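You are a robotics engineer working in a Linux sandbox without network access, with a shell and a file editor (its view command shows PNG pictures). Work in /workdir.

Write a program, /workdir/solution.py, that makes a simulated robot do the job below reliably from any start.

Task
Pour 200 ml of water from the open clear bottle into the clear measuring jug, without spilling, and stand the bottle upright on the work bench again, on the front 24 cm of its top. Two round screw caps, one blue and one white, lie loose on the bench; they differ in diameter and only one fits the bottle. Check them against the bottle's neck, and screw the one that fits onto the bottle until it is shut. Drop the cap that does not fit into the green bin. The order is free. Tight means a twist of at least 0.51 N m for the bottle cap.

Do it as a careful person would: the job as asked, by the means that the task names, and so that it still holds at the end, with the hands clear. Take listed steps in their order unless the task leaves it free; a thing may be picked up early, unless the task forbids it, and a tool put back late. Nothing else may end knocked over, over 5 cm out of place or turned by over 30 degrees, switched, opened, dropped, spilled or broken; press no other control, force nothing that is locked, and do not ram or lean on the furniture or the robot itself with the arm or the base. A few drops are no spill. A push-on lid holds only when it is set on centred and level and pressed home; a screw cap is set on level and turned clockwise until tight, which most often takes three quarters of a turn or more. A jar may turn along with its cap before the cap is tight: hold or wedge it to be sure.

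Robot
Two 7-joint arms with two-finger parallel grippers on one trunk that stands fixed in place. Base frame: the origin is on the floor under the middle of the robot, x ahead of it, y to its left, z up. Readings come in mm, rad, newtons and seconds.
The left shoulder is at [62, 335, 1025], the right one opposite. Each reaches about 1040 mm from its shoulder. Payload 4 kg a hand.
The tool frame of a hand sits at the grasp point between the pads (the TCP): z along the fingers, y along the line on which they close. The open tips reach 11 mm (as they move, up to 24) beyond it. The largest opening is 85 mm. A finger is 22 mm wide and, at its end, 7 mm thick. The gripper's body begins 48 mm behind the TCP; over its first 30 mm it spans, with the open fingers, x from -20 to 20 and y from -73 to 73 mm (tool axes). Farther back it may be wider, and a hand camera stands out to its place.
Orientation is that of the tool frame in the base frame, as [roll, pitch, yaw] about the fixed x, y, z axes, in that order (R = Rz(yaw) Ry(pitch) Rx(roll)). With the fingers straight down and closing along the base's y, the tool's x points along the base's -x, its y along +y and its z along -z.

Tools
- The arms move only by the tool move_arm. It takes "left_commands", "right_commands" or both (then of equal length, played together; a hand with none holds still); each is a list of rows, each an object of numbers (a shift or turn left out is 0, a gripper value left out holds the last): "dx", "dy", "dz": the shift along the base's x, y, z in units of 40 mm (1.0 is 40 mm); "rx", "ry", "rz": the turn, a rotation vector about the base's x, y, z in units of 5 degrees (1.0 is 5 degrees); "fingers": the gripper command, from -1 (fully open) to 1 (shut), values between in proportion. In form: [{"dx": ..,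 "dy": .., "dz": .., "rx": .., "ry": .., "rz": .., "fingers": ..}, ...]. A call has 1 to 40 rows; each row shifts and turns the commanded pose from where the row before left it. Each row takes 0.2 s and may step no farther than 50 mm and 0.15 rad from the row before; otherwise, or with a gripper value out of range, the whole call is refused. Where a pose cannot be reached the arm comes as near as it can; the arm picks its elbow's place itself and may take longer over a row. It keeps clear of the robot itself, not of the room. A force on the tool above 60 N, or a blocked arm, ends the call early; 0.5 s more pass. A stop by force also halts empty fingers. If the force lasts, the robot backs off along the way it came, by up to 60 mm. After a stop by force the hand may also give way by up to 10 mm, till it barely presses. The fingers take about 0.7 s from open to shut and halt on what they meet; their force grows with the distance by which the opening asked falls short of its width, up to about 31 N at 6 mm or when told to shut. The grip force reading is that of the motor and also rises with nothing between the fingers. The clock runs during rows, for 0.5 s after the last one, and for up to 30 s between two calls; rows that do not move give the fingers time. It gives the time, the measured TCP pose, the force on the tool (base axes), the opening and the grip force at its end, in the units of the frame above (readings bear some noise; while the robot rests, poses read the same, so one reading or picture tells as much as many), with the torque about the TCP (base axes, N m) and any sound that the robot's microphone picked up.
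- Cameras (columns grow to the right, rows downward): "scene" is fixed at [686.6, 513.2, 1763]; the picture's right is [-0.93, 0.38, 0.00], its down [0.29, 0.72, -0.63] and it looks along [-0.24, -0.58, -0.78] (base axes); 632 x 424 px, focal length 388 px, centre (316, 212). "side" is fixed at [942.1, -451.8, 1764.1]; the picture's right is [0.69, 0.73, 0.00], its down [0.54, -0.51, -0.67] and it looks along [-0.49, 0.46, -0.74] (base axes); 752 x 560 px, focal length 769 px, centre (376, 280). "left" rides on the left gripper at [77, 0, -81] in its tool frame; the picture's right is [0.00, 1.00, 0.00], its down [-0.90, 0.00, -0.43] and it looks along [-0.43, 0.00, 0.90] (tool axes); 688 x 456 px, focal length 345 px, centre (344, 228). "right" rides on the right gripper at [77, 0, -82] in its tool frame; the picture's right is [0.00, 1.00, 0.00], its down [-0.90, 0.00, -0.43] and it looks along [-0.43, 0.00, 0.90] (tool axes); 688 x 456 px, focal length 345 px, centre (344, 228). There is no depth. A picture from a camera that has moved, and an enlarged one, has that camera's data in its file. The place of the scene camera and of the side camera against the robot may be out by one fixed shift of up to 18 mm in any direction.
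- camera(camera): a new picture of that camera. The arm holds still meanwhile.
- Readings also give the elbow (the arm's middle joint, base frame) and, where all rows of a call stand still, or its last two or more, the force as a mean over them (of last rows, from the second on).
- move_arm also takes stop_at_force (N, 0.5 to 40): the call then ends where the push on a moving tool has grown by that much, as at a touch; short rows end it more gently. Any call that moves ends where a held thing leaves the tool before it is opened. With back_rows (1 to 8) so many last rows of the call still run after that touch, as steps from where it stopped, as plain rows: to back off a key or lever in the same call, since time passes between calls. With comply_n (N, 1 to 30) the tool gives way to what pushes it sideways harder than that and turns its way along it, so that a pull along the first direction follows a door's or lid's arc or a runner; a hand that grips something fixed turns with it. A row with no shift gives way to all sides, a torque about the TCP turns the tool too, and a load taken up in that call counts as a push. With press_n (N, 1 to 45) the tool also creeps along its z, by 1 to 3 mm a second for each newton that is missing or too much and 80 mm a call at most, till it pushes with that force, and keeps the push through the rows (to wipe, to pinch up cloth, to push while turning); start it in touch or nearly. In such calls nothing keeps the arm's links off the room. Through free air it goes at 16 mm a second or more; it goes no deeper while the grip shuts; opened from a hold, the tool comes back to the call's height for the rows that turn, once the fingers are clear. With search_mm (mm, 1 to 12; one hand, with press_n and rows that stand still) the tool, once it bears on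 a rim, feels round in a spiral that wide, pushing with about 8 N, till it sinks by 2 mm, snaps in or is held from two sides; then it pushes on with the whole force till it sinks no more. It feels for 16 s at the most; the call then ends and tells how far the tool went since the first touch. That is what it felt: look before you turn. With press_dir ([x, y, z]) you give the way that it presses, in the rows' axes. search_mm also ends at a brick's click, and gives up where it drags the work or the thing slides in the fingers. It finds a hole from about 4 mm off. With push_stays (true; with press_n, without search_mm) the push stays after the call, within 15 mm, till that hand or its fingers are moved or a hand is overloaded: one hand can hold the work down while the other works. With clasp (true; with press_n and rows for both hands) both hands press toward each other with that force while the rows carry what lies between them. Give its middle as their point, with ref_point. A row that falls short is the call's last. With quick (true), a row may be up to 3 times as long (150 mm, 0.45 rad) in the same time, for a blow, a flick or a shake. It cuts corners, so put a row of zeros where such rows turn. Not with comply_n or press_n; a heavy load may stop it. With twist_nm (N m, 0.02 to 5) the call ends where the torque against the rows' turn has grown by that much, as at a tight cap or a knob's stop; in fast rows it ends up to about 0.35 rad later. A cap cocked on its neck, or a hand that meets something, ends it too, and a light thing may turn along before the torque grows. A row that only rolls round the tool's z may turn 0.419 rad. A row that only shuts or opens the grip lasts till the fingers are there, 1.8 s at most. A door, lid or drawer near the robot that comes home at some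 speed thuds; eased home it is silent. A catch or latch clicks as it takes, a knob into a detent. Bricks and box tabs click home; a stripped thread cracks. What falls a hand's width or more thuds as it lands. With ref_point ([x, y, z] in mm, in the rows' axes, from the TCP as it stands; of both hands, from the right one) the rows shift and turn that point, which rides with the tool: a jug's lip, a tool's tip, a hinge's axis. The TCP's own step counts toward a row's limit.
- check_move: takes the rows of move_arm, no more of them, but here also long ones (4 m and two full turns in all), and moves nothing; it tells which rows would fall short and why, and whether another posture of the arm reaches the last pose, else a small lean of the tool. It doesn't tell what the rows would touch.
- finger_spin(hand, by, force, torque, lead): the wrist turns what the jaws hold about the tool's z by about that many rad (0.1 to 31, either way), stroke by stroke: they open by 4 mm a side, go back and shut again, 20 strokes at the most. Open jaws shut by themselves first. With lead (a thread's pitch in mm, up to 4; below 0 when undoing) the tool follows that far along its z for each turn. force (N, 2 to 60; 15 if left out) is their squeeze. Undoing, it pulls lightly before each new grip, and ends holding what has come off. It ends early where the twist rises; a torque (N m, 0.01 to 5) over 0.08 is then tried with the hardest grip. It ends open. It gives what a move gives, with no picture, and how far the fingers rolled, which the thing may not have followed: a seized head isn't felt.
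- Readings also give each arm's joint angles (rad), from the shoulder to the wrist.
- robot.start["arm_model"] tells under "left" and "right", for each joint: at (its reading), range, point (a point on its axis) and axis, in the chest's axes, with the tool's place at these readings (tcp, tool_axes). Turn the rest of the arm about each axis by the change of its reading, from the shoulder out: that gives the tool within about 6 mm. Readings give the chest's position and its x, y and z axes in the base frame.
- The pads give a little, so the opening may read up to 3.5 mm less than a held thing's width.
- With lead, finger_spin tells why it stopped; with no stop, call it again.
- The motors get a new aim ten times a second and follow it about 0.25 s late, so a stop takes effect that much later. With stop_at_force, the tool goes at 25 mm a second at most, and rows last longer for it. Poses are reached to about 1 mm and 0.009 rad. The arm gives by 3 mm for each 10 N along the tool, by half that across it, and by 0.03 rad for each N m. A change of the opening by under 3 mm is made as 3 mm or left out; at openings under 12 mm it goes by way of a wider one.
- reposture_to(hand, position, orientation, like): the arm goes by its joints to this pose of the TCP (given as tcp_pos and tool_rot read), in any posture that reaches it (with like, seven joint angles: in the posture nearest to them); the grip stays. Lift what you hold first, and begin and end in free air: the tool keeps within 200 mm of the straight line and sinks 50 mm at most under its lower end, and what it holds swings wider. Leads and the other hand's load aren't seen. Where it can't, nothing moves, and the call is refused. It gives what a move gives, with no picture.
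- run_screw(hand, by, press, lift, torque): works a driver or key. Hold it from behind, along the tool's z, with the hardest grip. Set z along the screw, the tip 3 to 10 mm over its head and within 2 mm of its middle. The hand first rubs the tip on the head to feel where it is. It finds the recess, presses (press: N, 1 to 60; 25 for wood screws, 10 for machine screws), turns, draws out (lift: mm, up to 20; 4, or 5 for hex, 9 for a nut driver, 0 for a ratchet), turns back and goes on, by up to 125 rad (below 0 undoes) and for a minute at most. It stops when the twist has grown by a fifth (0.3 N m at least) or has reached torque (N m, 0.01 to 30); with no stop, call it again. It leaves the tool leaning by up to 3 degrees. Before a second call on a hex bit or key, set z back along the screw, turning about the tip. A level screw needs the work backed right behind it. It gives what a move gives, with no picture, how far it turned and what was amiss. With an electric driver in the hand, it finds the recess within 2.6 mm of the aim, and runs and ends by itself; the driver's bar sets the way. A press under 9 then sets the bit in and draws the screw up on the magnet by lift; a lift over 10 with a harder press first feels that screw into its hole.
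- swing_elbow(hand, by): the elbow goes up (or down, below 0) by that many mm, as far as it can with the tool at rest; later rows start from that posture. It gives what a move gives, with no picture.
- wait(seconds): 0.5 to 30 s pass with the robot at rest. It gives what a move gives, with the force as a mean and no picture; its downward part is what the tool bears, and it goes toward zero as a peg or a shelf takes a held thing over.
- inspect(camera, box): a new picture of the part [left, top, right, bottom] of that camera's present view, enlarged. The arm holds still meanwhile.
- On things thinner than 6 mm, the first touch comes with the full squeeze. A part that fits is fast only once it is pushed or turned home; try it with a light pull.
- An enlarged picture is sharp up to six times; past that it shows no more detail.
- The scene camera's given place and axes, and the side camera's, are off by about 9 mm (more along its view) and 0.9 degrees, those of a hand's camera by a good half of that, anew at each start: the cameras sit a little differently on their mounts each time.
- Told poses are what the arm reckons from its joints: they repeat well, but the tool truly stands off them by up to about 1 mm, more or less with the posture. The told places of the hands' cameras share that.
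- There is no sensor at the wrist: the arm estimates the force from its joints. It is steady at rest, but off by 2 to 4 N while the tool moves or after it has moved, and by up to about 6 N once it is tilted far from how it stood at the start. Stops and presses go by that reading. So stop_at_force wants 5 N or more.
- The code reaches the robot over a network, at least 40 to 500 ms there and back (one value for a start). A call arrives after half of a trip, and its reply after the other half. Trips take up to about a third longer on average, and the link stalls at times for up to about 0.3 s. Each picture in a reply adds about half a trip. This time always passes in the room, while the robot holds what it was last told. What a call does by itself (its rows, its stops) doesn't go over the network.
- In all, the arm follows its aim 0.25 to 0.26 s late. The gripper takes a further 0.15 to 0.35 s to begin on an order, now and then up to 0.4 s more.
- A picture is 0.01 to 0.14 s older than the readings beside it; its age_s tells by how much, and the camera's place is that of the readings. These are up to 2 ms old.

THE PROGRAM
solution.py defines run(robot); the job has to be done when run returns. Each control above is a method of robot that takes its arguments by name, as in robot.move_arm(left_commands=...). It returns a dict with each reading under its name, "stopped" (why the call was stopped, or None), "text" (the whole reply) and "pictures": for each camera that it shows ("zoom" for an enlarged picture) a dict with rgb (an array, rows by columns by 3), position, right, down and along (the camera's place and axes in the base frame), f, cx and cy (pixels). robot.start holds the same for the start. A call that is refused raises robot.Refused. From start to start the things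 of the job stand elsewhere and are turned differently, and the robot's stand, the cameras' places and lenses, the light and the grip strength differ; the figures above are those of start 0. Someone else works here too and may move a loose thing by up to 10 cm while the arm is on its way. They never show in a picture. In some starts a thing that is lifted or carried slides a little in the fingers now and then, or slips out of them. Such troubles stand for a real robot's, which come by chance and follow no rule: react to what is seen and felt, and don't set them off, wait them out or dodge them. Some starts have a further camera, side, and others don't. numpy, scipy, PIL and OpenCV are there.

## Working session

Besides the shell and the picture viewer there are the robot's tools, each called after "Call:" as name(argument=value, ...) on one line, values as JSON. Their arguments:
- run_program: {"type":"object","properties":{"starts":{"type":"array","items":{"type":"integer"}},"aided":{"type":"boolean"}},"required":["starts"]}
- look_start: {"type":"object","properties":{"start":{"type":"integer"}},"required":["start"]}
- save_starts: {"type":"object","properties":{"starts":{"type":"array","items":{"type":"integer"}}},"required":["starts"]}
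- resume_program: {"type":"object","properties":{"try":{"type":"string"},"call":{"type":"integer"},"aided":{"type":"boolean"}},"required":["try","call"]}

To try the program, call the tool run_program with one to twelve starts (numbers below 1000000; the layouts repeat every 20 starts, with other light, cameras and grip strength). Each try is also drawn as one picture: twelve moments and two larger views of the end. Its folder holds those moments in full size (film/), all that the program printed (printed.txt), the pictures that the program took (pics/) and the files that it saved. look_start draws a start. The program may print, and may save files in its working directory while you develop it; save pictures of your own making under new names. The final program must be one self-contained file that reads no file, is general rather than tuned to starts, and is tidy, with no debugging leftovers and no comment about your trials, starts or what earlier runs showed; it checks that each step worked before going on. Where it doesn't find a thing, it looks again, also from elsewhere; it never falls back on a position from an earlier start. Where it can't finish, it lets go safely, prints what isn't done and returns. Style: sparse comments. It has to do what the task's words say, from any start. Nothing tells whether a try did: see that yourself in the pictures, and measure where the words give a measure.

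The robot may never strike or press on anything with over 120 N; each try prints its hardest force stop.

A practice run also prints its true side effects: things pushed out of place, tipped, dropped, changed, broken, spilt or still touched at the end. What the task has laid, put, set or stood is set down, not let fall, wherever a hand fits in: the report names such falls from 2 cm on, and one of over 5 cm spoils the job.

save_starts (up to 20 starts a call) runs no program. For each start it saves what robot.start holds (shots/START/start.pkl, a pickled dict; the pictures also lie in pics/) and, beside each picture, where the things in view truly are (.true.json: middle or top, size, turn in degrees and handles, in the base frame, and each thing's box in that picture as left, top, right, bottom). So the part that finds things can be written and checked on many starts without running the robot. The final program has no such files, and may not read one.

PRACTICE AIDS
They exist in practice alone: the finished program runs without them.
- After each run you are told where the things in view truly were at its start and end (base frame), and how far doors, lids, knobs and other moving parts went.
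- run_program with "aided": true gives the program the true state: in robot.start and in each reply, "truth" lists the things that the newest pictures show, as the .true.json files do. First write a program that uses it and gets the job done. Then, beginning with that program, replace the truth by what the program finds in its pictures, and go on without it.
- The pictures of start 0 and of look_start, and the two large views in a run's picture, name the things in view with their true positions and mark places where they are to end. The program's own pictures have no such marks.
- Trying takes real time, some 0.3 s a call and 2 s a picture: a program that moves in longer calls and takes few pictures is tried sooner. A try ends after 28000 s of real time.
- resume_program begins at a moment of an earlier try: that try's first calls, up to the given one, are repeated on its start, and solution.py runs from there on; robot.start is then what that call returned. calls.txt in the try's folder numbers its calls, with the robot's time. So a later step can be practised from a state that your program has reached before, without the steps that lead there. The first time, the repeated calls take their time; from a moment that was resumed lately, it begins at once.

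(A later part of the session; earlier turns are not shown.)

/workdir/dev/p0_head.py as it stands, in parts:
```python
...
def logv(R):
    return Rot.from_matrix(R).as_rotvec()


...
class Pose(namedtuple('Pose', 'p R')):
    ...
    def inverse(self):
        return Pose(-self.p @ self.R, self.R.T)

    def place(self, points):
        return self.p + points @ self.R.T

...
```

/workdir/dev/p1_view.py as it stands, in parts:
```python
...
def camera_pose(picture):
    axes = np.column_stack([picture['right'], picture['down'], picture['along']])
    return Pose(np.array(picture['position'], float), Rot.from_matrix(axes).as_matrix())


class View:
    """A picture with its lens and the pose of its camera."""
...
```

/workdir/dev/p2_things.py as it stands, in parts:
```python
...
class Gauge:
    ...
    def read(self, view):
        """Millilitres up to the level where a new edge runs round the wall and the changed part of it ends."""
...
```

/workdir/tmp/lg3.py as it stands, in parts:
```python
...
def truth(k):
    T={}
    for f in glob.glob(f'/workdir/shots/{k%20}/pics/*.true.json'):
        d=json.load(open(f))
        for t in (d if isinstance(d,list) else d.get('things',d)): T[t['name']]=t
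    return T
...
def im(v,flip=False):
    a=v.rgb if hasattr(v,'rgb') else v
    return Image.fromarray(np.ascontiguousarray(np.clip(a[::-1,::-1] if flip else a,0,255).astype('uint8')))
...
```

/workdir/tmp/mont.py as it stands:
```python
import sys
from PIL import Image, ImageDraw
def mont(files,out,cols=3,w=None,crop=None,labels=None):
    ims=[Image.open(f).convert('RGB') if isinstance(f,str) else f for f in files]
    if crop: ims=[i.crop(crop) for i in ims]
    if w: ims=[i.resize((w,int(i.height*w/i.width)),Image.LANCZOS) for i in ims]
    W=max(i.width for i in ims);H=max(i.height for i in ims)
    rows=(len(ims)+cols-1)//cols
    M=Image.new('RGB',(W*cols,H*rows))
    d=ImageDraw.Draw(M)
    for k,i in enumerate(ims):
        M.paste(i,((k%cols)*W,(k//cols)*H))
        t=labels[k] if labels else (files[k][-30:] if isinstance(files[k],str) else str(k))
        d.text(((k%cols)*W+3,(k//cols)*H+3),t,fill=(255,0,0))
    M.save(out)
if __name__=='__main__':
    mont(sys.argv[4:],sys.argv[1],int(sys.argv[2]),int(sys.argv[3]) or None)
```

```bash
cd /workdir; for r in runs/008_*; do echo $r; cut -c1-330 $r/notes.txt; done
```

```text
runs/008_start0
36.3 #40 survey 879.94 376.0 bottle [-0.6 -0.7] jug [-0.4  0.2] green bin [-3.  -1.9] blue cap [-0.9 -0.9] white cap [-0.9 -0.6] 274 45.0 [20.6, 23.9]
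67.7 #50 MISSED pour/face_jug/approach bottle 1.0 0.16422378 err [-0.6 -0.7] view 12
92.9 #70 looked again bottle True [588.1  -1.4 879.9] err [-0.9 -0.4]
146.7 #103 bottle in hand [ 3.2 -1.3 -0.7] 0.48271465 69.1
149.9 #106 bottle in hand [ 0.3 -2.4  0. ] 0.44645718 69.1
161.2 #114 gauge [ 585.8 -263.5  879.2] 0.55
174.6 #121 bottle in hand [ 2.8 -1.6 -0.5] 0.45972064 69.1
189.8 #125 stopped stand_bottle stopped in row 9 (left hand): the force on the tool changed by as much as was asked; the commanded pose now lies on the row's line, as far along as the tool got
189.8 #125 touch [487.3 299.1 880.1]
234.6 #154 cap in hand [-1.1  0.  -1.6] 0.84 [-1.3  0.2 13.8] [0.7 1.1 0. ] 40.8
238.8 #157 cap in hand [-1.2  0.1 -1.2] 0.8 [-1.6  0.2 13.9] [0.9 0.8 0. ] 40.8
280.1 #178 holder 70.0
282.9 #182 neck [485.5 296.1 879.9] 0.69548863
284.2 #184 cap in hand [-0.9  1.  -0.6] 0.83 [-1.7  1.1 13.9] [-1.4  2.2  0. ] 40.8
288.6 #186 stopped shut_bottle stopped in row 8 (left hand): the force on the tool changed by as much as was asked; the commanded pose now lies on the row's line, as far along as the tool got
288.6 #186 touch True [  0.8  -0.1 188.4]
307.2 #189 search time_s: 307.2
left_tcp_pos: [480.6, 298.2, 1094.6]
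left_tool_rot: [3.112, -0.005, 0.698]
left_ft_force: [5.5, -2.9, 8.1]
left_mean force: [0.0, 0.53, 7.91]
left_ft_torque: [-0.19, -0.24, 0.14]
left_grip_width: 40.8
left_finger_force: 30.6
left_joint angles: [0.881, 0.398, 1.241, 1.449, -0.403, 1.541 [ -3.8   1.1 188.8]
339.0 #192 stopped shut_bottle the twist at the wrist rose to the torque asked for
339.0 #192 spin the twist at the wrist rose to the torque asked for 4.43 4 [ -0.6  -0.6 187.8] [-0.1 -0.   0.1]
351.8 #193 stopped shut_bottle the twist at the wrist rose to the torque asked for
351.8 #193 spin the twist at the wrist rose to the torque asked for 0.04 2 [ -1.2  -0.8 188.3] [0.1 0.2 0. ]
393.6 #226 cap in hand [-2.  -1.4 -2.5] 0.85 [-1.9 -1.4 13. ] [0.3 1.6 0. ] 47.2
397.9 #229 cap in hand [-2.  -1.2 -2.5] 0.86 [-2.  -1.2 13. ] [0.3 1.4 0. ] 47.2
411.6 #239 MISSED bin_spare_cap/approach green bin 0.9 0.31 err [-1.5 -1.9] view 54
458.8 #275 looked again green bin True [656.2 161.  879.9] err [-0.8 -1. ]
473.5 #285 MISSED bin_spare_cap/approach green bin 0.9 0.31 err [-2.5 -1.8] view 64
518.9 #321 looked again green bin True [656.5 161.3 879.9] err [-0.5 -0.7]
533.1 #331 MISSED bin_spare_cap/approach green bin 0.92 0.3 err [-2.  -2.2] view 74
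579.0 #367 looked again green bin True [656.2 160.7 879.9] err [-0.8 -1.3]
593.1 #377 MISSED bin_spare_cap/approach green bin 0.9 0.3 err [-2.5 -2.4] view 84
630.2 #405 CRASH Traceback (most recent call last):
  File "solution.py", line 1143, in run
    _run(robot)
    ~~~~^^^^^^^
  File "solution.py", line 1088, in run
    job.bin_spare_cap()
    ~~~~~~~~~~~~~~~~~^^
  File "solution.py", line 1073, in bin_spare_cap
    self.approach(arm, box, options)
    ~~~~~~~~~~~~~^^^^^^^^^^^^^^^^^^^
  File "solution.py", line 827, in approach
    if not self.look_again(missed) and missed is thing:
           ~~~~~~~~~~~~~~~^^^^^^^^
  File "solution.py", line 1131, in again
    r = _again(self, thing, *a, **k); DBG('looked again', thing.name, r, thing.foot, 'err', err(thing)); return r
  File "solution.py", line 782, in look_again
    or thing.search(self.views_of_bench(scout, 0), self.bench.places()))
                    ~~~~~~~~~~~~~~~~~~~^^^^^^^^^^
  File "solution.py", line 739, in views_of_bench
    for view in self.views_round(arm, self.bench.middle + [shift - 60, y * arm.mirror, 0], (-60, 60))]
                ~~~~~~~~~~~~~~~~^^^^^^^^^^^^^^^^^^^^^^^^^^^^^^^^^^^^^^^^^^^^^^^^^^^^^^^^^^^^^^^^^^^^^
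  File "solution.py", line 733, in views_round
    arm.follow(path)
    ~~~~~~~~~~^^^^^^
  File "solution.py", line 676, in follow
    raise Trouble(f'the {self.side} hand did not get there: {stopped or "out of reach"}')
<run_path>.Trouble: the left hand did not get there: out of reach

630.2 #405 real 1342 {'wait': 179, 'move_arm': 756, 'inspect': 3, 'camera': 160, 'finger_spin': 101, 'reposture_to': 53, 'check_move': 61}
runs/008_start3
35.6 #40 survey 880.45 376.0 bottle [-1.   0.4] jug [-0.   1.8] green bin [-0.  1.] blue cap [-0.9  0.4] white cap [-0.4  1.4] 64 27.18 [20.6, 23.7]
102.8 #73 bottle in hand [ 3.7  1.7 -1.6] 0.41520834 71.3
106.0 #76 bottle in hand [11.5  3.4 -4. ] 0.4144543 71.3
117.4 #84 gauge [ 534.6 -256.2  880.1] 0.48
129.9 #91 bottle in hand [ 9.7  1.1 -3. ] 0.45314002 71.3
144.0 #95 stopped stand_bottle stopped in row 9 (left hand): the force on the tool changed by as much as was asked; the commanded pose now lies on the row's line, as far along as the tool got
144.0 #95 touch [486.7 299.9 880.4]
188.7 #124 cap in hand [-0.9 -0.2 -1.4] 0.87 [-1.3 -0.2 13.7] [0.8 1.2 0. ] 40.7
192.9 #127 cap in hand [-1.1 -0.3 -1.6] 0.8 [-1.  -0.4 14.4] [0.9 0.3 0. ] 40.7
227.0 #146 MISSED shut_bottle/approach bottle 0.0 0.0 err [-2.2 -0.2] view 32
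273.7 #183 looked again bottle True [485.6 297.  880.4] err [-2.4  0. ]
291.5 #196 MISSED shut_bottle/approach bottle 0.0 0.0 err [-2.4 -0.1] view 43
328.2 #225 stopped shut_bottle/approach/again/look_again/views_of_bench/views_round stopped in row 8 (left hand): the held thing left the tool; the commanded pose is now the measured one
328.2 #225 CRASH Traceback (most recent call last):
  File "solution.py", line 1143, in run
    _run(robot)
    ~~~~^^^^^^^
  File "solution.py", line 1087, in run
    job.shut_bottle()
    ~~~~~~~~~~~~~~~^^
  File "solution.py", line 1025, in shut_bottle
    self.approach(right, bottle, lambda: self.grasps_of_bottle(70, 85, 15, bottle.foot), bottle)
    ~~~~~~~~~~~~~^^^^^^^^^^^^^^^^^^^^^^^^^^^^^^^^^^^^^^^^^^^^^^^^^^^^^^^^^^^^^^^^^^^^^^^^^^^^^^^
  File "solution.py", line 827, in approach
    if not self.look_again(missed) and missed is thing:
           ~~~~~~~~~~~~~~~^^^^^^^^
  File "solution.py", line 1131, in again
    r = _again(self, thing, *a, **k); DBG('looked again', thing.name, r, thing.foot, 'err', err(thing)); return r
  File "solution.py", line 782, in look_again
    or thing.search(self.views_of_bench(scout, 0), self.bench.places()))
                    ~~~~~~~~~~~~~~~~~~~^^^^^^^^^^
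  File "solution.py", line 739, in views_of_bench
    for view in self.views_round(arm, self.bench.middle + [shift - 60, y * arm.mirror, 0], (-60, 60))]
                ~~~~~~~~~~~~~~~~^^^^^^^^^^^^^^^^^^^^^^^^^^^^^^^^^^^^^^^^^^^^^^^^^^^^^^^^^^^^^^^^^^^^^
  File "solution.py", line 733, in views_round
    arm.follow(path)
    ~~~~~~~~~~^^^^^^
  File "solution.py", line 676, in follow
    raise Trouble(f'the {self.side} hand did not get there: {stopped or "out of reach"}')
<run_path>.Trouble: the left hand did not get there: stopped in row 8 (left hand): the held thing left the tool; the commanded pose is now the measured one

328.2 #225 real 663 {'camera': 94, 'move_arm': 370, 'reposture_to': 51, 'check_move': 37, 'wait': 89, 'inspect': 2}
```

```bash
cd /workdir; cat > tmp/n1.py <<'E'
exec(open('tmp/lg3.py').read())
def load(run):
    d=pickle.load(open(f'/workdir/runs/{run}/log.pkl','rb')); vs=[]
    for e in d['views']:
        v=View(e['picture'],Pose(*e['eye'])); v.tag,v.side,v.truth,v.now,v.zoom=e['tag'],e['side'],e['truth'],e['now'],e['zoom']; vs.append(v)
    return vs,d['calls']
v0,c0=load('008_start0'); v3,c3=load('008_start3')
print([(i,v.tag.split('/')[-1]) for i,v in enumerate(v0)][10:56])
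I=[v0[i] for i in (1,2,3,4,6,7,8,9,12,54)]+[v3[i] for i in (32,)]+[v for v in v0 if v.tag.startswith('shut_bottle') and 'take_cap' not in v.tag][-9:]
mont([im(v) for v in I],'tmp/m1.png',5,400)
for k,(tool,side,w,a,r,dt) in enumerate(c3):
    if k>122:
        T={t['name']:t for t in r.get('truth',[])}
        if 'bottle cap' in T and 'left_tcp_pos' in r and side=='left':
            P=Pose(np.array(r['left_tcp_pos']),Rot.from_euler('xyz',r['left_tool_rot']).as_matrix())
            print(k,tool,r['time_s'],P.inverse.place(np.array(T['bottle cap']['centre'])).round(0),r['left_grip_width'],P.p,len(a.get('left_commands',[])))
E
python3 tmp/n1.py
```

```text
[(10, 'approach'), (11, 'approach'), (12, 'approach'), (13, 'views_round'), (14, 'views_round'), (15, 'views_round'), (16, 'approach'), (17, 'approach'), (18, 'approach'), (19, 'approach'), (20, 'approach'), (21, 'approach'), (22, 'approach'), (23, 'check_bottle'), (24, 'check_bottle'), (25, 'pour'), (26, 'pour'), (27, 'check_bottle'), (28, 'stand_bottle'), (29, 'approach'), (30, 'approach'), (31, 'approach'), (32, 'approach'), (33, 'check_cap'), (34, 'check_cap'), (35, 'approach'), (36, 'approach'), (37, 'approach'), (38, 'approach'), (39, 'shut_bottle'), (40, 'check_cap'), (41, 'shut_bottle'), (42, 'shut_bottle'), (43, 'shut_bottle'), (44, 'shut_bottle'), (45, 'shut_bottle'), (46, 'approach'), (47, 'approach'), (48, 'approach'), (49, 'approach'), (50, 'check_cap'), (51, 'check_cap'), (52, 'approach'), (53, 'approach'), (54, 'approach'), (55, 'views_round')]
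124 move_arm 191.8 [ 2. -0. 17.] 40.7 [ 479.   120.8 1125.9] 11
125 wait 192.9 [ 2. -0. 17.] 40.7 [ 478.9  120.7 1125.8] 0
128 move_arm 196.2 [ 1. -0. 17.] 40.7 [ 429.5  299.  1197.9] 11
146 move_arm 228.3 [ 2. -0. 17.] 40.7 [ 429.4  299.5 1198.1] 2
148 move_arm 229.2 [ 2. -0. 17.] 40.7 [ 429.4  299.4 1198.1] 1
153 move_arm 239.2 [ 1.  0. 17.] 40.7 [ 490.8  236.6 1171.4] 19
154 wait 240.3 [ 1.  0. 17.] 40.7 [ 490.8  236.7 1171.5] 0
157 move_arm 243.2 [ 1. -0. 17.] 40.7 [ 544.3  291.  1171.2] 10
158 wait 244.3 [ 2. -0. 17.] 40.7 [ 544.4  291.  1171.5] 0
161 move_arm 247.3 [ 2. -0. 17.] 40.7 [ 500.5  352.8 1171.7] 10
162 wait 248.4 [ 2. -0. 17.] 40.7 [ 500.5  353.  1171.6] 0
166 move_arm 254.6 [ 1. -0. 13.] 40.7 [ 476.2 -189.9 1162.2] 24
167 wait 255.8 [ 1. -0. 13.] 40.7 [ 476.4 -189.5 1162.2] 0
170 move_arm 259.9 [ 1. -0. 13.] 40.7 [ 534.3 -138.2 1161.7] 16
171 wait 261.0 [ 1. -0. 13.] 40.7 [ 533.8 -138.6 1161.8] 0
174 move_arm 264.6 [ 1.  0. 13.] 40.7 [ 545.8   80.1 1171.6] 13
175 wait 265.7 [ 1.  0. 12.] 40.7 [ 545.8   79.9 1171.3] 0
178 move_arm 269.8 [ 1.  0. 13.] 40.7 [ 584.9  174.7 1171.3] 15
179 wait 270.9 [ 2.  0. 13.] 40.7 [ 584.8  174.6 1171.1] 0
182 move_arm 273.7 [ 1.  0. 13.] 40.7 [ 427.4  298.4 1196.6] 5
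196 move_arm 292.8 [ 1. -0. 13.] 40.7 [ 427.8  298.  1196.7] 2
198 move_arm 293.7 [ 1. -0. 13.] 40.7 [ 427.8  298.  1196.7] 1
203 move_arm 303.6 [ 1. -0. 14.] 40.7 [ 488.6  236.  1170.4] 19
204 wait 304.8 [ 1. -0. 13.] 40.7 [ 488.3  235.9 1170.5] 0
207 move_arm 307.7 [ 0.  0. 11.] 40.7 [ 542.7  290.2 1171.3] 10
208 wait 308.9 [ 1. -0. 11.] 40.7 [ 542.9  289.8 1171. ] 0
211 move_arm 311.8 [ 1. -0. 11.] 40.7 [ 498.6  351.1 1170.7] 10
212 wait 312.9 [ 1. -0. 11.] 40.7 [ 498.6  351.  1170.6] 0
216 move_arm 319.1 [ 1. -0. 11.] 40.7 [ 474.6 -190.7 1160.8] 24
217 wait 320.2 [ 1.  0. 11.] 40.7 [ 474.2 -191.2 1160.9] 0
220 move_arm 324.5 [ 1.  0. 11.] 40.7 [ 532.6 -139.2 1160.7] 16
221 wait 325.6 [ 0. -0. 11.] 40.7 [ 532.3 -139.4 1161. ] 0
224 move_arm 328.2 [-262.   27.  231.] 7.1 [ 539.9   -8.7 1166.5] 13
```

View /workdir/tmp/m1.png

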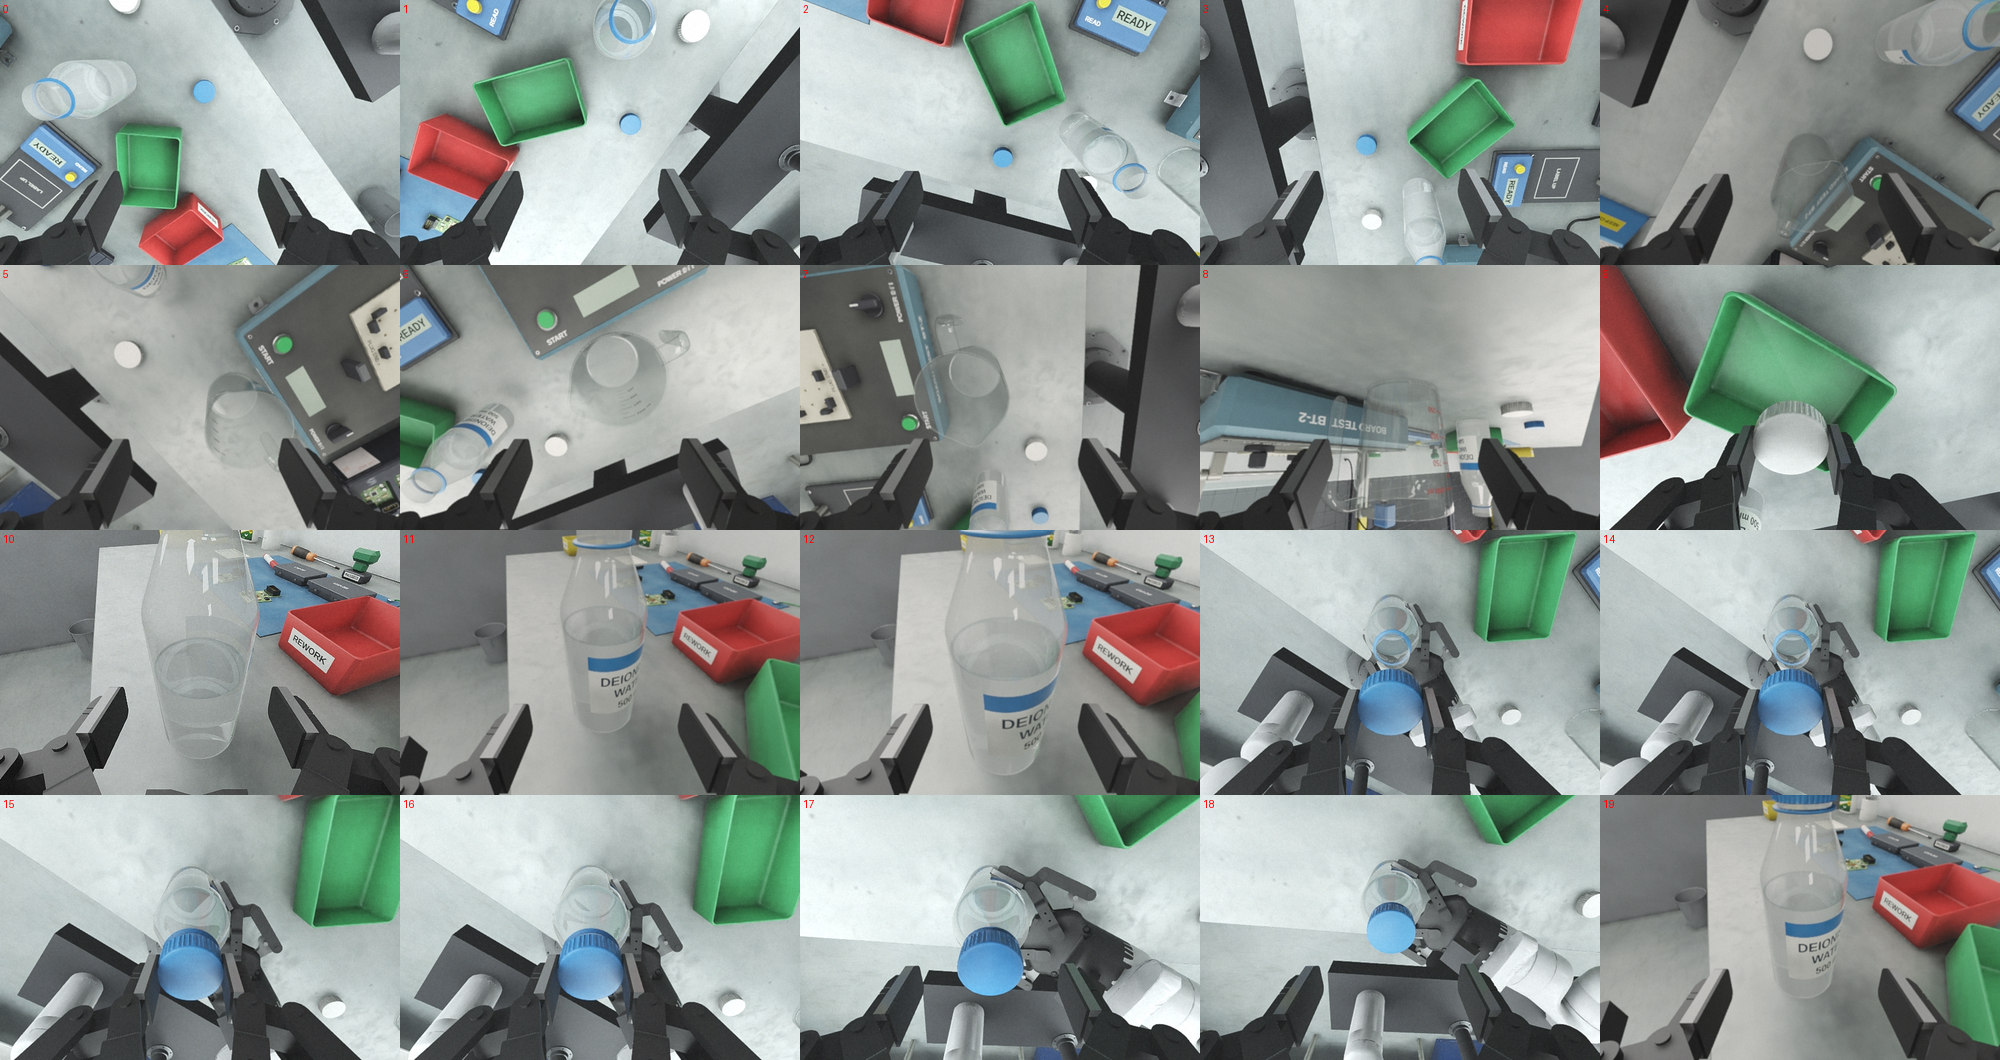

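```bash
cd /workdir; python3 - <<'E'
import re
s=open('tmp/lg3.py').read()
s=s[:s.index('def load(run)')]+'''def load(run):
    d=pickle.load(open(f'/workdir/runs/{run}/log.pkl','rb')); vs=[]
    for e in d['views']:
        v=View(e['picture'],Pose(*e['eye'])); v.tag,v.side,v.truth,v.now,v.zoom=e['tag'],e['side'],e['truth'],e['now'],e['zoom']; vs.append(v)
    return vs,d['calls']
def tool(now,s): return Pose(np.array(now[s+'_tcp_pos']),Rot.from_euler('xyz',now[s+'_tool_rot']).as_matrix())
'''
open('tmp/lg3.py','w').write(s)
E
cat > tmp/n2.py <<'E'
exec(open('tmp/lg3.py').read())
v3,c3=load('008_start3')
V=[v for v in v3[27:] if v.side=='left']
for v in V: print(v.now['time_s'],v.truth['bottle cap'],v.now['left_finger_force'])
mont([im(v).crop((194,180,494,420)) for v in V[::2]]+[im(v) for v in v3 if 'check_bottle' in v.tag],'tmp/m1.png',5,380)
for k in (166,207,224): print(c3[k][3],c3[k][4]['text'][:150]) if k==224 else None
for k,(t,side,w,a,r,dt) in enumerate(c3[:125]):
    T={t['name']:t for t in r.get('truth',[])}
    if 'water bottle' in T and 'left_tcp_pos' in r and side=='left' and r['left_grip_width']<80:
        print(k,t,r['time_s'],tool(r,'left').inverse.place(np.array(T['water bottle']['centre'])).round(0),r['left_grip_width'],T['water bottle']['tilt'],r['left_tcp_pos'])
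E
python3 tmp/n2.py | cut -c1-260
```

```text
188.7 {'name': 'bottle cap', 'centre': [480.0, 120.0, 888.0], 'size': [42.0, 42.0, 16.0], 'yaw': 180.0, 'tilt': 0, 'foot_top_z': [880.0, 896.0]} 33.8
192.9 {'name': 'bottle cap', 'centre': [481.0, 120.0, 1109.0], 'size': [42.0, 42.0, 16.0], 'yaw': 180.0, 'tilt': 0, 'foot_top_z': [1101.0, 1117.0]} 34.7
240.3 {'name': 'bottle cap', 'centre': [491.0, 234.0, 1155.0], 'size': [42.0, 42.0, 16.0], 'yaw': 122.0, 'tilt': 5, 'foot_top_z': [1145.0, 1165.0]} 35.2
244.3 {'name': 'bottle cap', 'centre': [548.0, 291.0, 1155.0], 'size': [42.0, 42.0, 16.0], 'yaw': -158.0, 'tilt': 5, 'foot_top_z': [1145.0, 1165.0]} 34.7
248.4 {'name': 'bottle cap', 'centre': [501.0, 356.0, 1155.0], 'size': [42.0, 42.0, 16.0], 'yaw': -78.0, 'tilt': 4, 'foot_top_z': [1145.0, 1165.0]} 34.6
255.8 {'name': 'bottle cap', 'centre': [478.0, -195.0, 1150.0], 'size': [42.0, 42.0, 16.0], 'yaw': 95.0, 'tilt': 21, 'foot_top_z': [1133.0, 1167.0]} 34.1
261.0 {'name': 'bottle cap', 'centre': [539.0, -140.0, 1150.0], 'size': [42.0, 42.0, 16.0], 'yaw': -138.0, 'tilt': 21, 'foot_top_z': [1133.0, 1167.0]} 34.8
265.7 {'name': 'bottle cap', 'centre': [546.0, 78.0, 1159.0], 'size': [42.0, 42.0, 16.0], 'yaw': 125.0, 'tilt': 5, 'foot_top_z': [1148.0, 1169.0]} 34.6
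270.9 {'name': 'bottle cap', 'centre': [587.0, 176.0, 1158.0], 'size': [42.0, 42.0, 16.0], 'yaw': -116.0, 'tilt': 5, 'foot_top_z': [1148.0, 1168.0]} 34.6
304.8 {'name': 'bottle cap', 'centre': [489.0, 234.0, 1158.0], 'size': [42.0, 42.0, 16.0], 'yaw': 122.0, 'tilt': 5, 'foot_top_z': [1147.0, 1168.0]} 34.3
308.9 {'name': 'bottle cap', 'centre': [545.0, 290.0, 1160.0], 'size': [42.0, 42.0, 16.0], 'yaw': -158.0, 'tilt': 4, 'foot_top_z': [1150.0, 1170.0]} 33.9
312.9 {'name': 'bottle cap', 'centre': [499.0, 353.0, 1160.0], 'size': [42.0, 42.0, 16.0], 'yaw': -79.0, 'tilt': 4, 'foot_top_z': [1150.0, 1170.0]} 33.5
320.2 {'name': 'bottle cap', 'centre': [475.0, -196.0, 1151.0], 'size': [42.0, 42.0, 16.0], 'yaw': 95.0, 'tilt': 21, 'foot_top_z': [1134.0, 1168.0]} 33.8
325.6 {'name': 'bottle cap', 'centre': [536.0, -141.0, 1151.0], 'size': [42.0, 42.0, 16.0], 'yaw': -139.0, 'tilt': 21, 'foot_top_z': [1134.0, 1168.0]} 33.8
{'left_commands': [{'dx': 0.02324980636820617, 'dy': 0.4203363665011409, 'dz': 0.016919303139296567, 'rx': 0.3092230779497977, 'ry': 0.011452453901956122, 'rz': -1.4533550655454919}, {'dx': 0.02324980636820617, 'dy': 0.4203363665011409, 'dz': 0.016919303139296
left_tcp_pos: [539.9, -8.7, 1166.5]
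left_tool_rot: [3.089, -0.201, -0.759]
left_ft_force: [1.3, -0.1, -1.7]
left_ft_torque: [0.07, 0.16,
69 move_arm 100.7 [-7. -0.  4.] 71.3 0 [491.1, 13.9, 986.7]
70 move_arm 101.7 [-7.  0.  3.] 71.3 0 [490.7, 13.9, 1001.3]
71 wait 102.8 [-6.  1.  4.] 71.3 0 [490.7, 13.9, 1001.0]
73 move_arm 104.9 [-7.  1.  4.] 71.3 0 [490.7, 13.8, 1150.0]
74 wait 106.0 [-7.  1.  4.] 71.3 0 [490.9, 13.7, 1149.5]
77 move_arm 109.7 [-7. -0.  4.] 71.3 0 [555.8, -219.8, 1153.6]
78 move_arm 113.1 [-7.  0.  3.] 71.3 55 [589.2, -161.0, 1134.3]
81 move_arm 116.3 [-7.  0.  4.] 71.3 66 [592.0, -155.4, 1110.5]
84 move_arm 119.6 [-7.  0.  3.] 71.3 60 [591.0, -158.2, 1110.8]
85 move_arm 123.6 [-7. -0.  3.] 71.3 0 [556.1, -219.2, 1153.8]
89 wait 129.9 [-7. -0.  3.] 71.3 0 [556.0, -219.2, 1153.8]
92 move_arm 135.2 [-7. -0.  4.] 71.3 0 [486.2, 299.9, 1149.6]
93 move_arm 141.6 [-8.  0.  4.] 71.3 0 [486.8, 299.5, 1004.4]
94 move_arm 144.0 [-7.  1.  4.] 71.3 0 [486.9, 299.9, 986.7]
95 move_arm 144.8 [-7.  1.  4.] 71.3 0 [486.9, 299.8, 986.8]
121 move_arm 187.6 [ -72. -162.  -74.] 40.7 0 [478.6, 120.6, 904.9]
122 wait 188.7 [ -72. -162.  -74.] 40.7 0 [478.6, 120.6, 904.9]
124 move_arm 191.8 [ -71. -161.  147.] 40.7 0 [479.0, 120.8, 1125.9]
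```

View /workdir/tmp/m1.png

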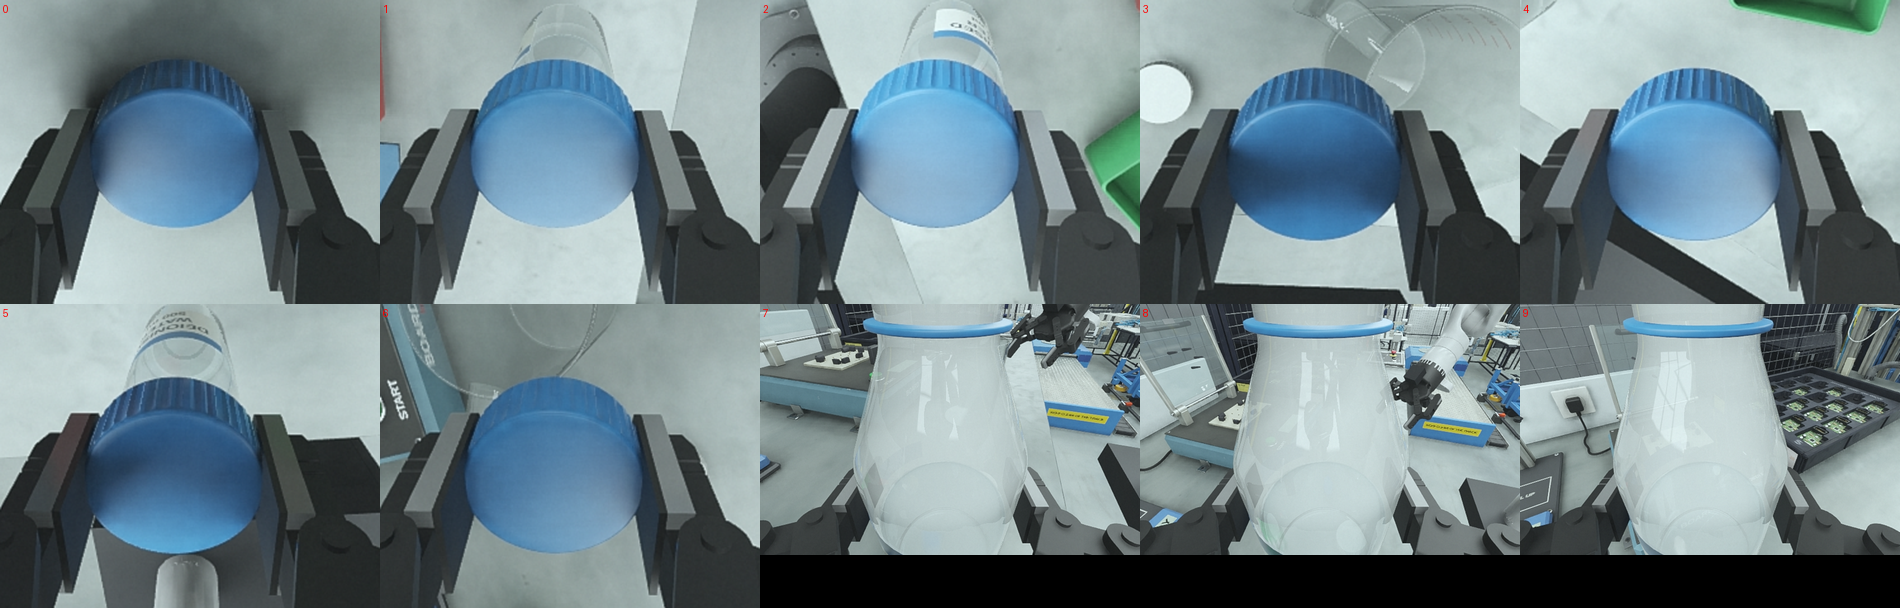

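```bash
cd /workdir; cat > tmp/n3.py <<'E'
exec(open('tmp/lg3.py').read())
np.set_printoptions(precision=4)
v0,c0=load('008_start0')
print({k:v for k,v in v0[3].picture.items() if k!='rgb'})
M=[]
for v in v0:
    if v.side=='left' and not v.zoom:
        m=tool(v.now,'left').inverse@camera_pose(v.picture); M.append(np.r_[m.p,logv(m.R)])
M=np.array(M); print(M.mean(0),M.std(0))
E
python3 tmp/n3.py
```

```text
{'position': array([ 660.8,  203.5, 1259.9]), 'right': array([ 0.3416, -0.9399,  0.0023]), 'down': array([-0.8778, -0.3181,  0.3583]), 'along': array([-0.336 , -0.1244, -0.9336]), 'f': 344.8, 'cx': 344.0, 'cy': 228.0, 'age_s': 0.023}Traceback (most recent call last):
  File "/workdir/tmp/n3.py", line 8, in <module>
    m=tool(v.now,'left').inverse@camera_pose(v.picture); M.append(np.r_[m.p,logv(m.R)])
      ~~~~^^^^^^^^^^^^^^
  File "<string>", line 32, in tool
KeyError: 'left_tcp_pos'
```

```bash
cd /workdir; sed -i 's/for v in v0:/for v in v0[1:]:/' tmp/n3.py; cat >> tmp/n3.py <<'E'
np.set_printoptions(precision=2)
print(M[:,:3].round(2).T, (M[:,3:]-M[:,3:].mean(0)).T*1000)
E
python3 tmp/n3.py; python3 - <<'E'
exec(open('/workdir/tmp/lg3.py').read())
v0,c0=load('008_start0')
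ys=[v for v in v0 if v.tag.endswith('check_cap')][:3]
mont([im(v).crop((194,200,494,400)) for v in ys],'/workdir/tmp/m1.png',3,600)
E
```

```text
{'position': array([ 660.8,  203.5, 1259.9]), 'right': array([ 0.3416, -0.9399,  0.0023]), 'down': array([-0.8778, -0.3181,  0.3583]), 'along': array([-0.336 , -0.1244, -0.9336]), 'f': 344.8, 'cx': 344.0, 'cy': 228.0, 'age_s': 0.023}
[ 76.544    0.2389 -81.0125  -0.3489  -0.3479   1.5427] [0.3321 0.3902 0.2603 0.0012 0.0008 0.0011]
[[ 77.3   77.07  76.09  76.54  76.49  76.29  76.38  76.39  76.31  76.1   76.34  76.48  76.12  76.39  76.47  76.61  76.66  76.39  76.2   76.26  76.43  76.32  76.19  76.51  76.9   76.62  76.76  76.41  76.9   76.62  76.42
   76.71  76.68  77.13  76.52  76.37  77.13  76.11  77.03  76.52  76.22  76.6   76.44  77.25  76.25  76.42  77.02  76.09  76.88  76.56  76.33  76.48  76.5   77.18  76.47  76.42  77.27  76.14  77.03  76.22  76.57  76.34
   76.42  77.17  76.32  76.08  77.01  76.15]
 [  0.37   0.5   -0.13  -0.64   0.88   0.65   0.6    0.43   0.59   0.68   0.54   0.6    0.54   0.63   0.36   0.4    0.44   0.36  -0.29  -0.37  -0.42  -0.5    0.08  -0.08   0.54   0.54   0.54   0.47   0.54   0.26   0.37
    0.29   0.19   0.42   0.42  -0.37   0.27  -0.04   0.59  -0.08   0.29   0.49   0.32   0.54   0.24  -0.5    0.35   0.22   0.26  -0.83   0.37   0.54   0.22   0.64   0.34  -0.54   0.45  -0.22   0.61  -0.25   0.4   -0.05
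    0.24   0.78   0.37  -0.69   0.52  -0.04]
 [-80.85 -81.   -80.85 -80.85 -81.39 -81.32 -81.38 -81.7  -81.6  -81.6  -81.89 -81.23 -80.9  -80.9  -81.2  -81.   -80.88 -80.78 -81.07 -81.07 -80.86 -80.87 -80.84 -81.04 -81.03 -80.73 -80.53 -80.63 -80.83 -80.53 -80.97
  -80.67 -80.87 -80.9  -81.28 -81.19 -80.93 -81.24 -80.86 -80.95 -81.   -81.1  -81.   -81.16 -81.34 -80.82 -81.15 -80.9  -80.92 -81.01 -80.77 -81.07 -80.87 -80.84 -80.81 -81.09 -81.09 -81.26 -80.5  -81.15 -80.85 -80.85
  -80.85 -81.12 -81.26 -80.9  -80.93 -81.  ]] [[ 1.87  0.96 -0.95 -1.42  0.97  1.7   0.2   0.33  0.7   0.4   0.3   1.51  0.41  0.16  0.21  0.02  0.72  0.55 -1.58 -1.66 -0.51 -0.67 -1.51 -1.73  0.25  0.2   0.24  0.22  0.67  0.78 -0.71 -0.51 -0.69  1.47 -1.07 -0.6
   2.21  0.65  1.68 -2.84  0.23  0.12 -0.25  2.37  0.42 -1.6   1.89 -1.17  0.99 -3.3   0.32  0.38  0.32  1.02 -0.95 -1.85  1.46 -0.92  1.25 -1.14 -0.69 -0.43 -0.52  0.68  0.19 -1.42  1.64 -1.99]
 [-1.72 -0.42 -0.94 -1.67 -1.03 -1.69 -0.4   1.25  0.07  0.07  0.31 -0.87  0.11  0.22  0.64 -0.05 -0.04  0.1   0.17  0.26 -0.1  -0.13  1.12  0.71  0.73  0.51  0.46  0.7   0.56  1.08  1.27  1.41  1.22 -1.1   1.02 -0.91
   0.96  1.55 -1.03 -0.54 -0.78 -0.59  0.05 -0.17  0.78 -2.18  0.23  0.32 -0.64  0.43 -0.17  0.37  0.27  0.47  0.4  -1.52 -1.12 -0.24  0.06 -0.79  0.4  -0.05  0.24 -0.85  1.04 -0.64  0.43  0.39]
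 [ 0.2  -0.35  0.14 -0.58 -0.24 -0.42  0.01  0.32 -0.15 -0.02 -0.85  0.06  1.56  1.21  1.4   1.11  0.95  1.01  0.13  0.17  0.54 -0.14  0.54  0.58 -0.31 -0.67 -0.76 -0.45 -0.33 -0.2   0.7   0.72  0.49 -0.19 -0.17  1.31
   0.91 -0.6  -0.54 -0.8  -0.38 -0.21  0.87 -0.49 -0.71 -0.31 -1.02  1.55  0.11 -6.7   0.87  1.06  0.81 -0.44 -0.54  0.35  1.41 -0.54 -0.28 -0.16  0.04 -0.19 -0.2  -0.3   0.9  -0.57 -0.21 -1.02]]
```

```bash
cd /workdir; ls; ls dev runs tmp | head -100; cat mk.sh; wc -l dev/*.py
```

```text
dev
mk.sh
old
pics
runs
shots
solution.py
start0
tmp
dev:
base.py
calib.py
e1.py
e2.py
e3.py
e4.py
e5.py
exp_lib.py
kin.py
p0_head.py
p1_view.py
p2_things.py
p3_arm.py
p4_job.py
p9_dev.py
s1.py

runs:
002_start0
003_start0
004_start1
004_start10
004_start3
004_start7
005_start0
005_start1
005_start2
005_start4
005_start5
005_start8
006_start0
006_start12
007_start0
008_start0
008_start3

tmp:
f1.py
f2.py
f3.py
g1.py
g2.py
g3.py
g4.py
g5.py
g6.py
h1.py
j1.py
j2.py
j3.py
j4.py
j5.py
k1.py
k2.py
k3.py
k4.py
lg.py
lg2.py
lg3.py
m1.png
m2.png
mont.py
n1.py
n2.py
n3.py
prof.py
survey.pkl
t1.py
t2.py
#!/bin/bash
# mk.sh dry|wet [extra]: development build
cd /workdir
{ cat dev/p[0-8]_*.py; [ "$1" = dry ] && echo "DRY = True" || echo "DRY = False"; cat dev/p9_dev.py; [ -n "$2" ] && cat $2; } > solution.py
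python3 -c "import solution" && wc -l solution.py
  149 dev/base.py
   82 dev/calib.py
   29 dev/e1.py
   34 dev/e2.py
   86 dev/e3.py
   73 dev/e4.py
   19 dev/e5.py
   43 dev/exp_lib.py
   56 dev/kin.py
  107 dev/p0_head.py
  168 dev/p1_view.py
  263 dev/p2_things.py
  175 dev/p3_arm.py
  375 dev/p4_job.py
   62 dev/p9_dev.py
   17 dev/s1.py
 1738 total
```

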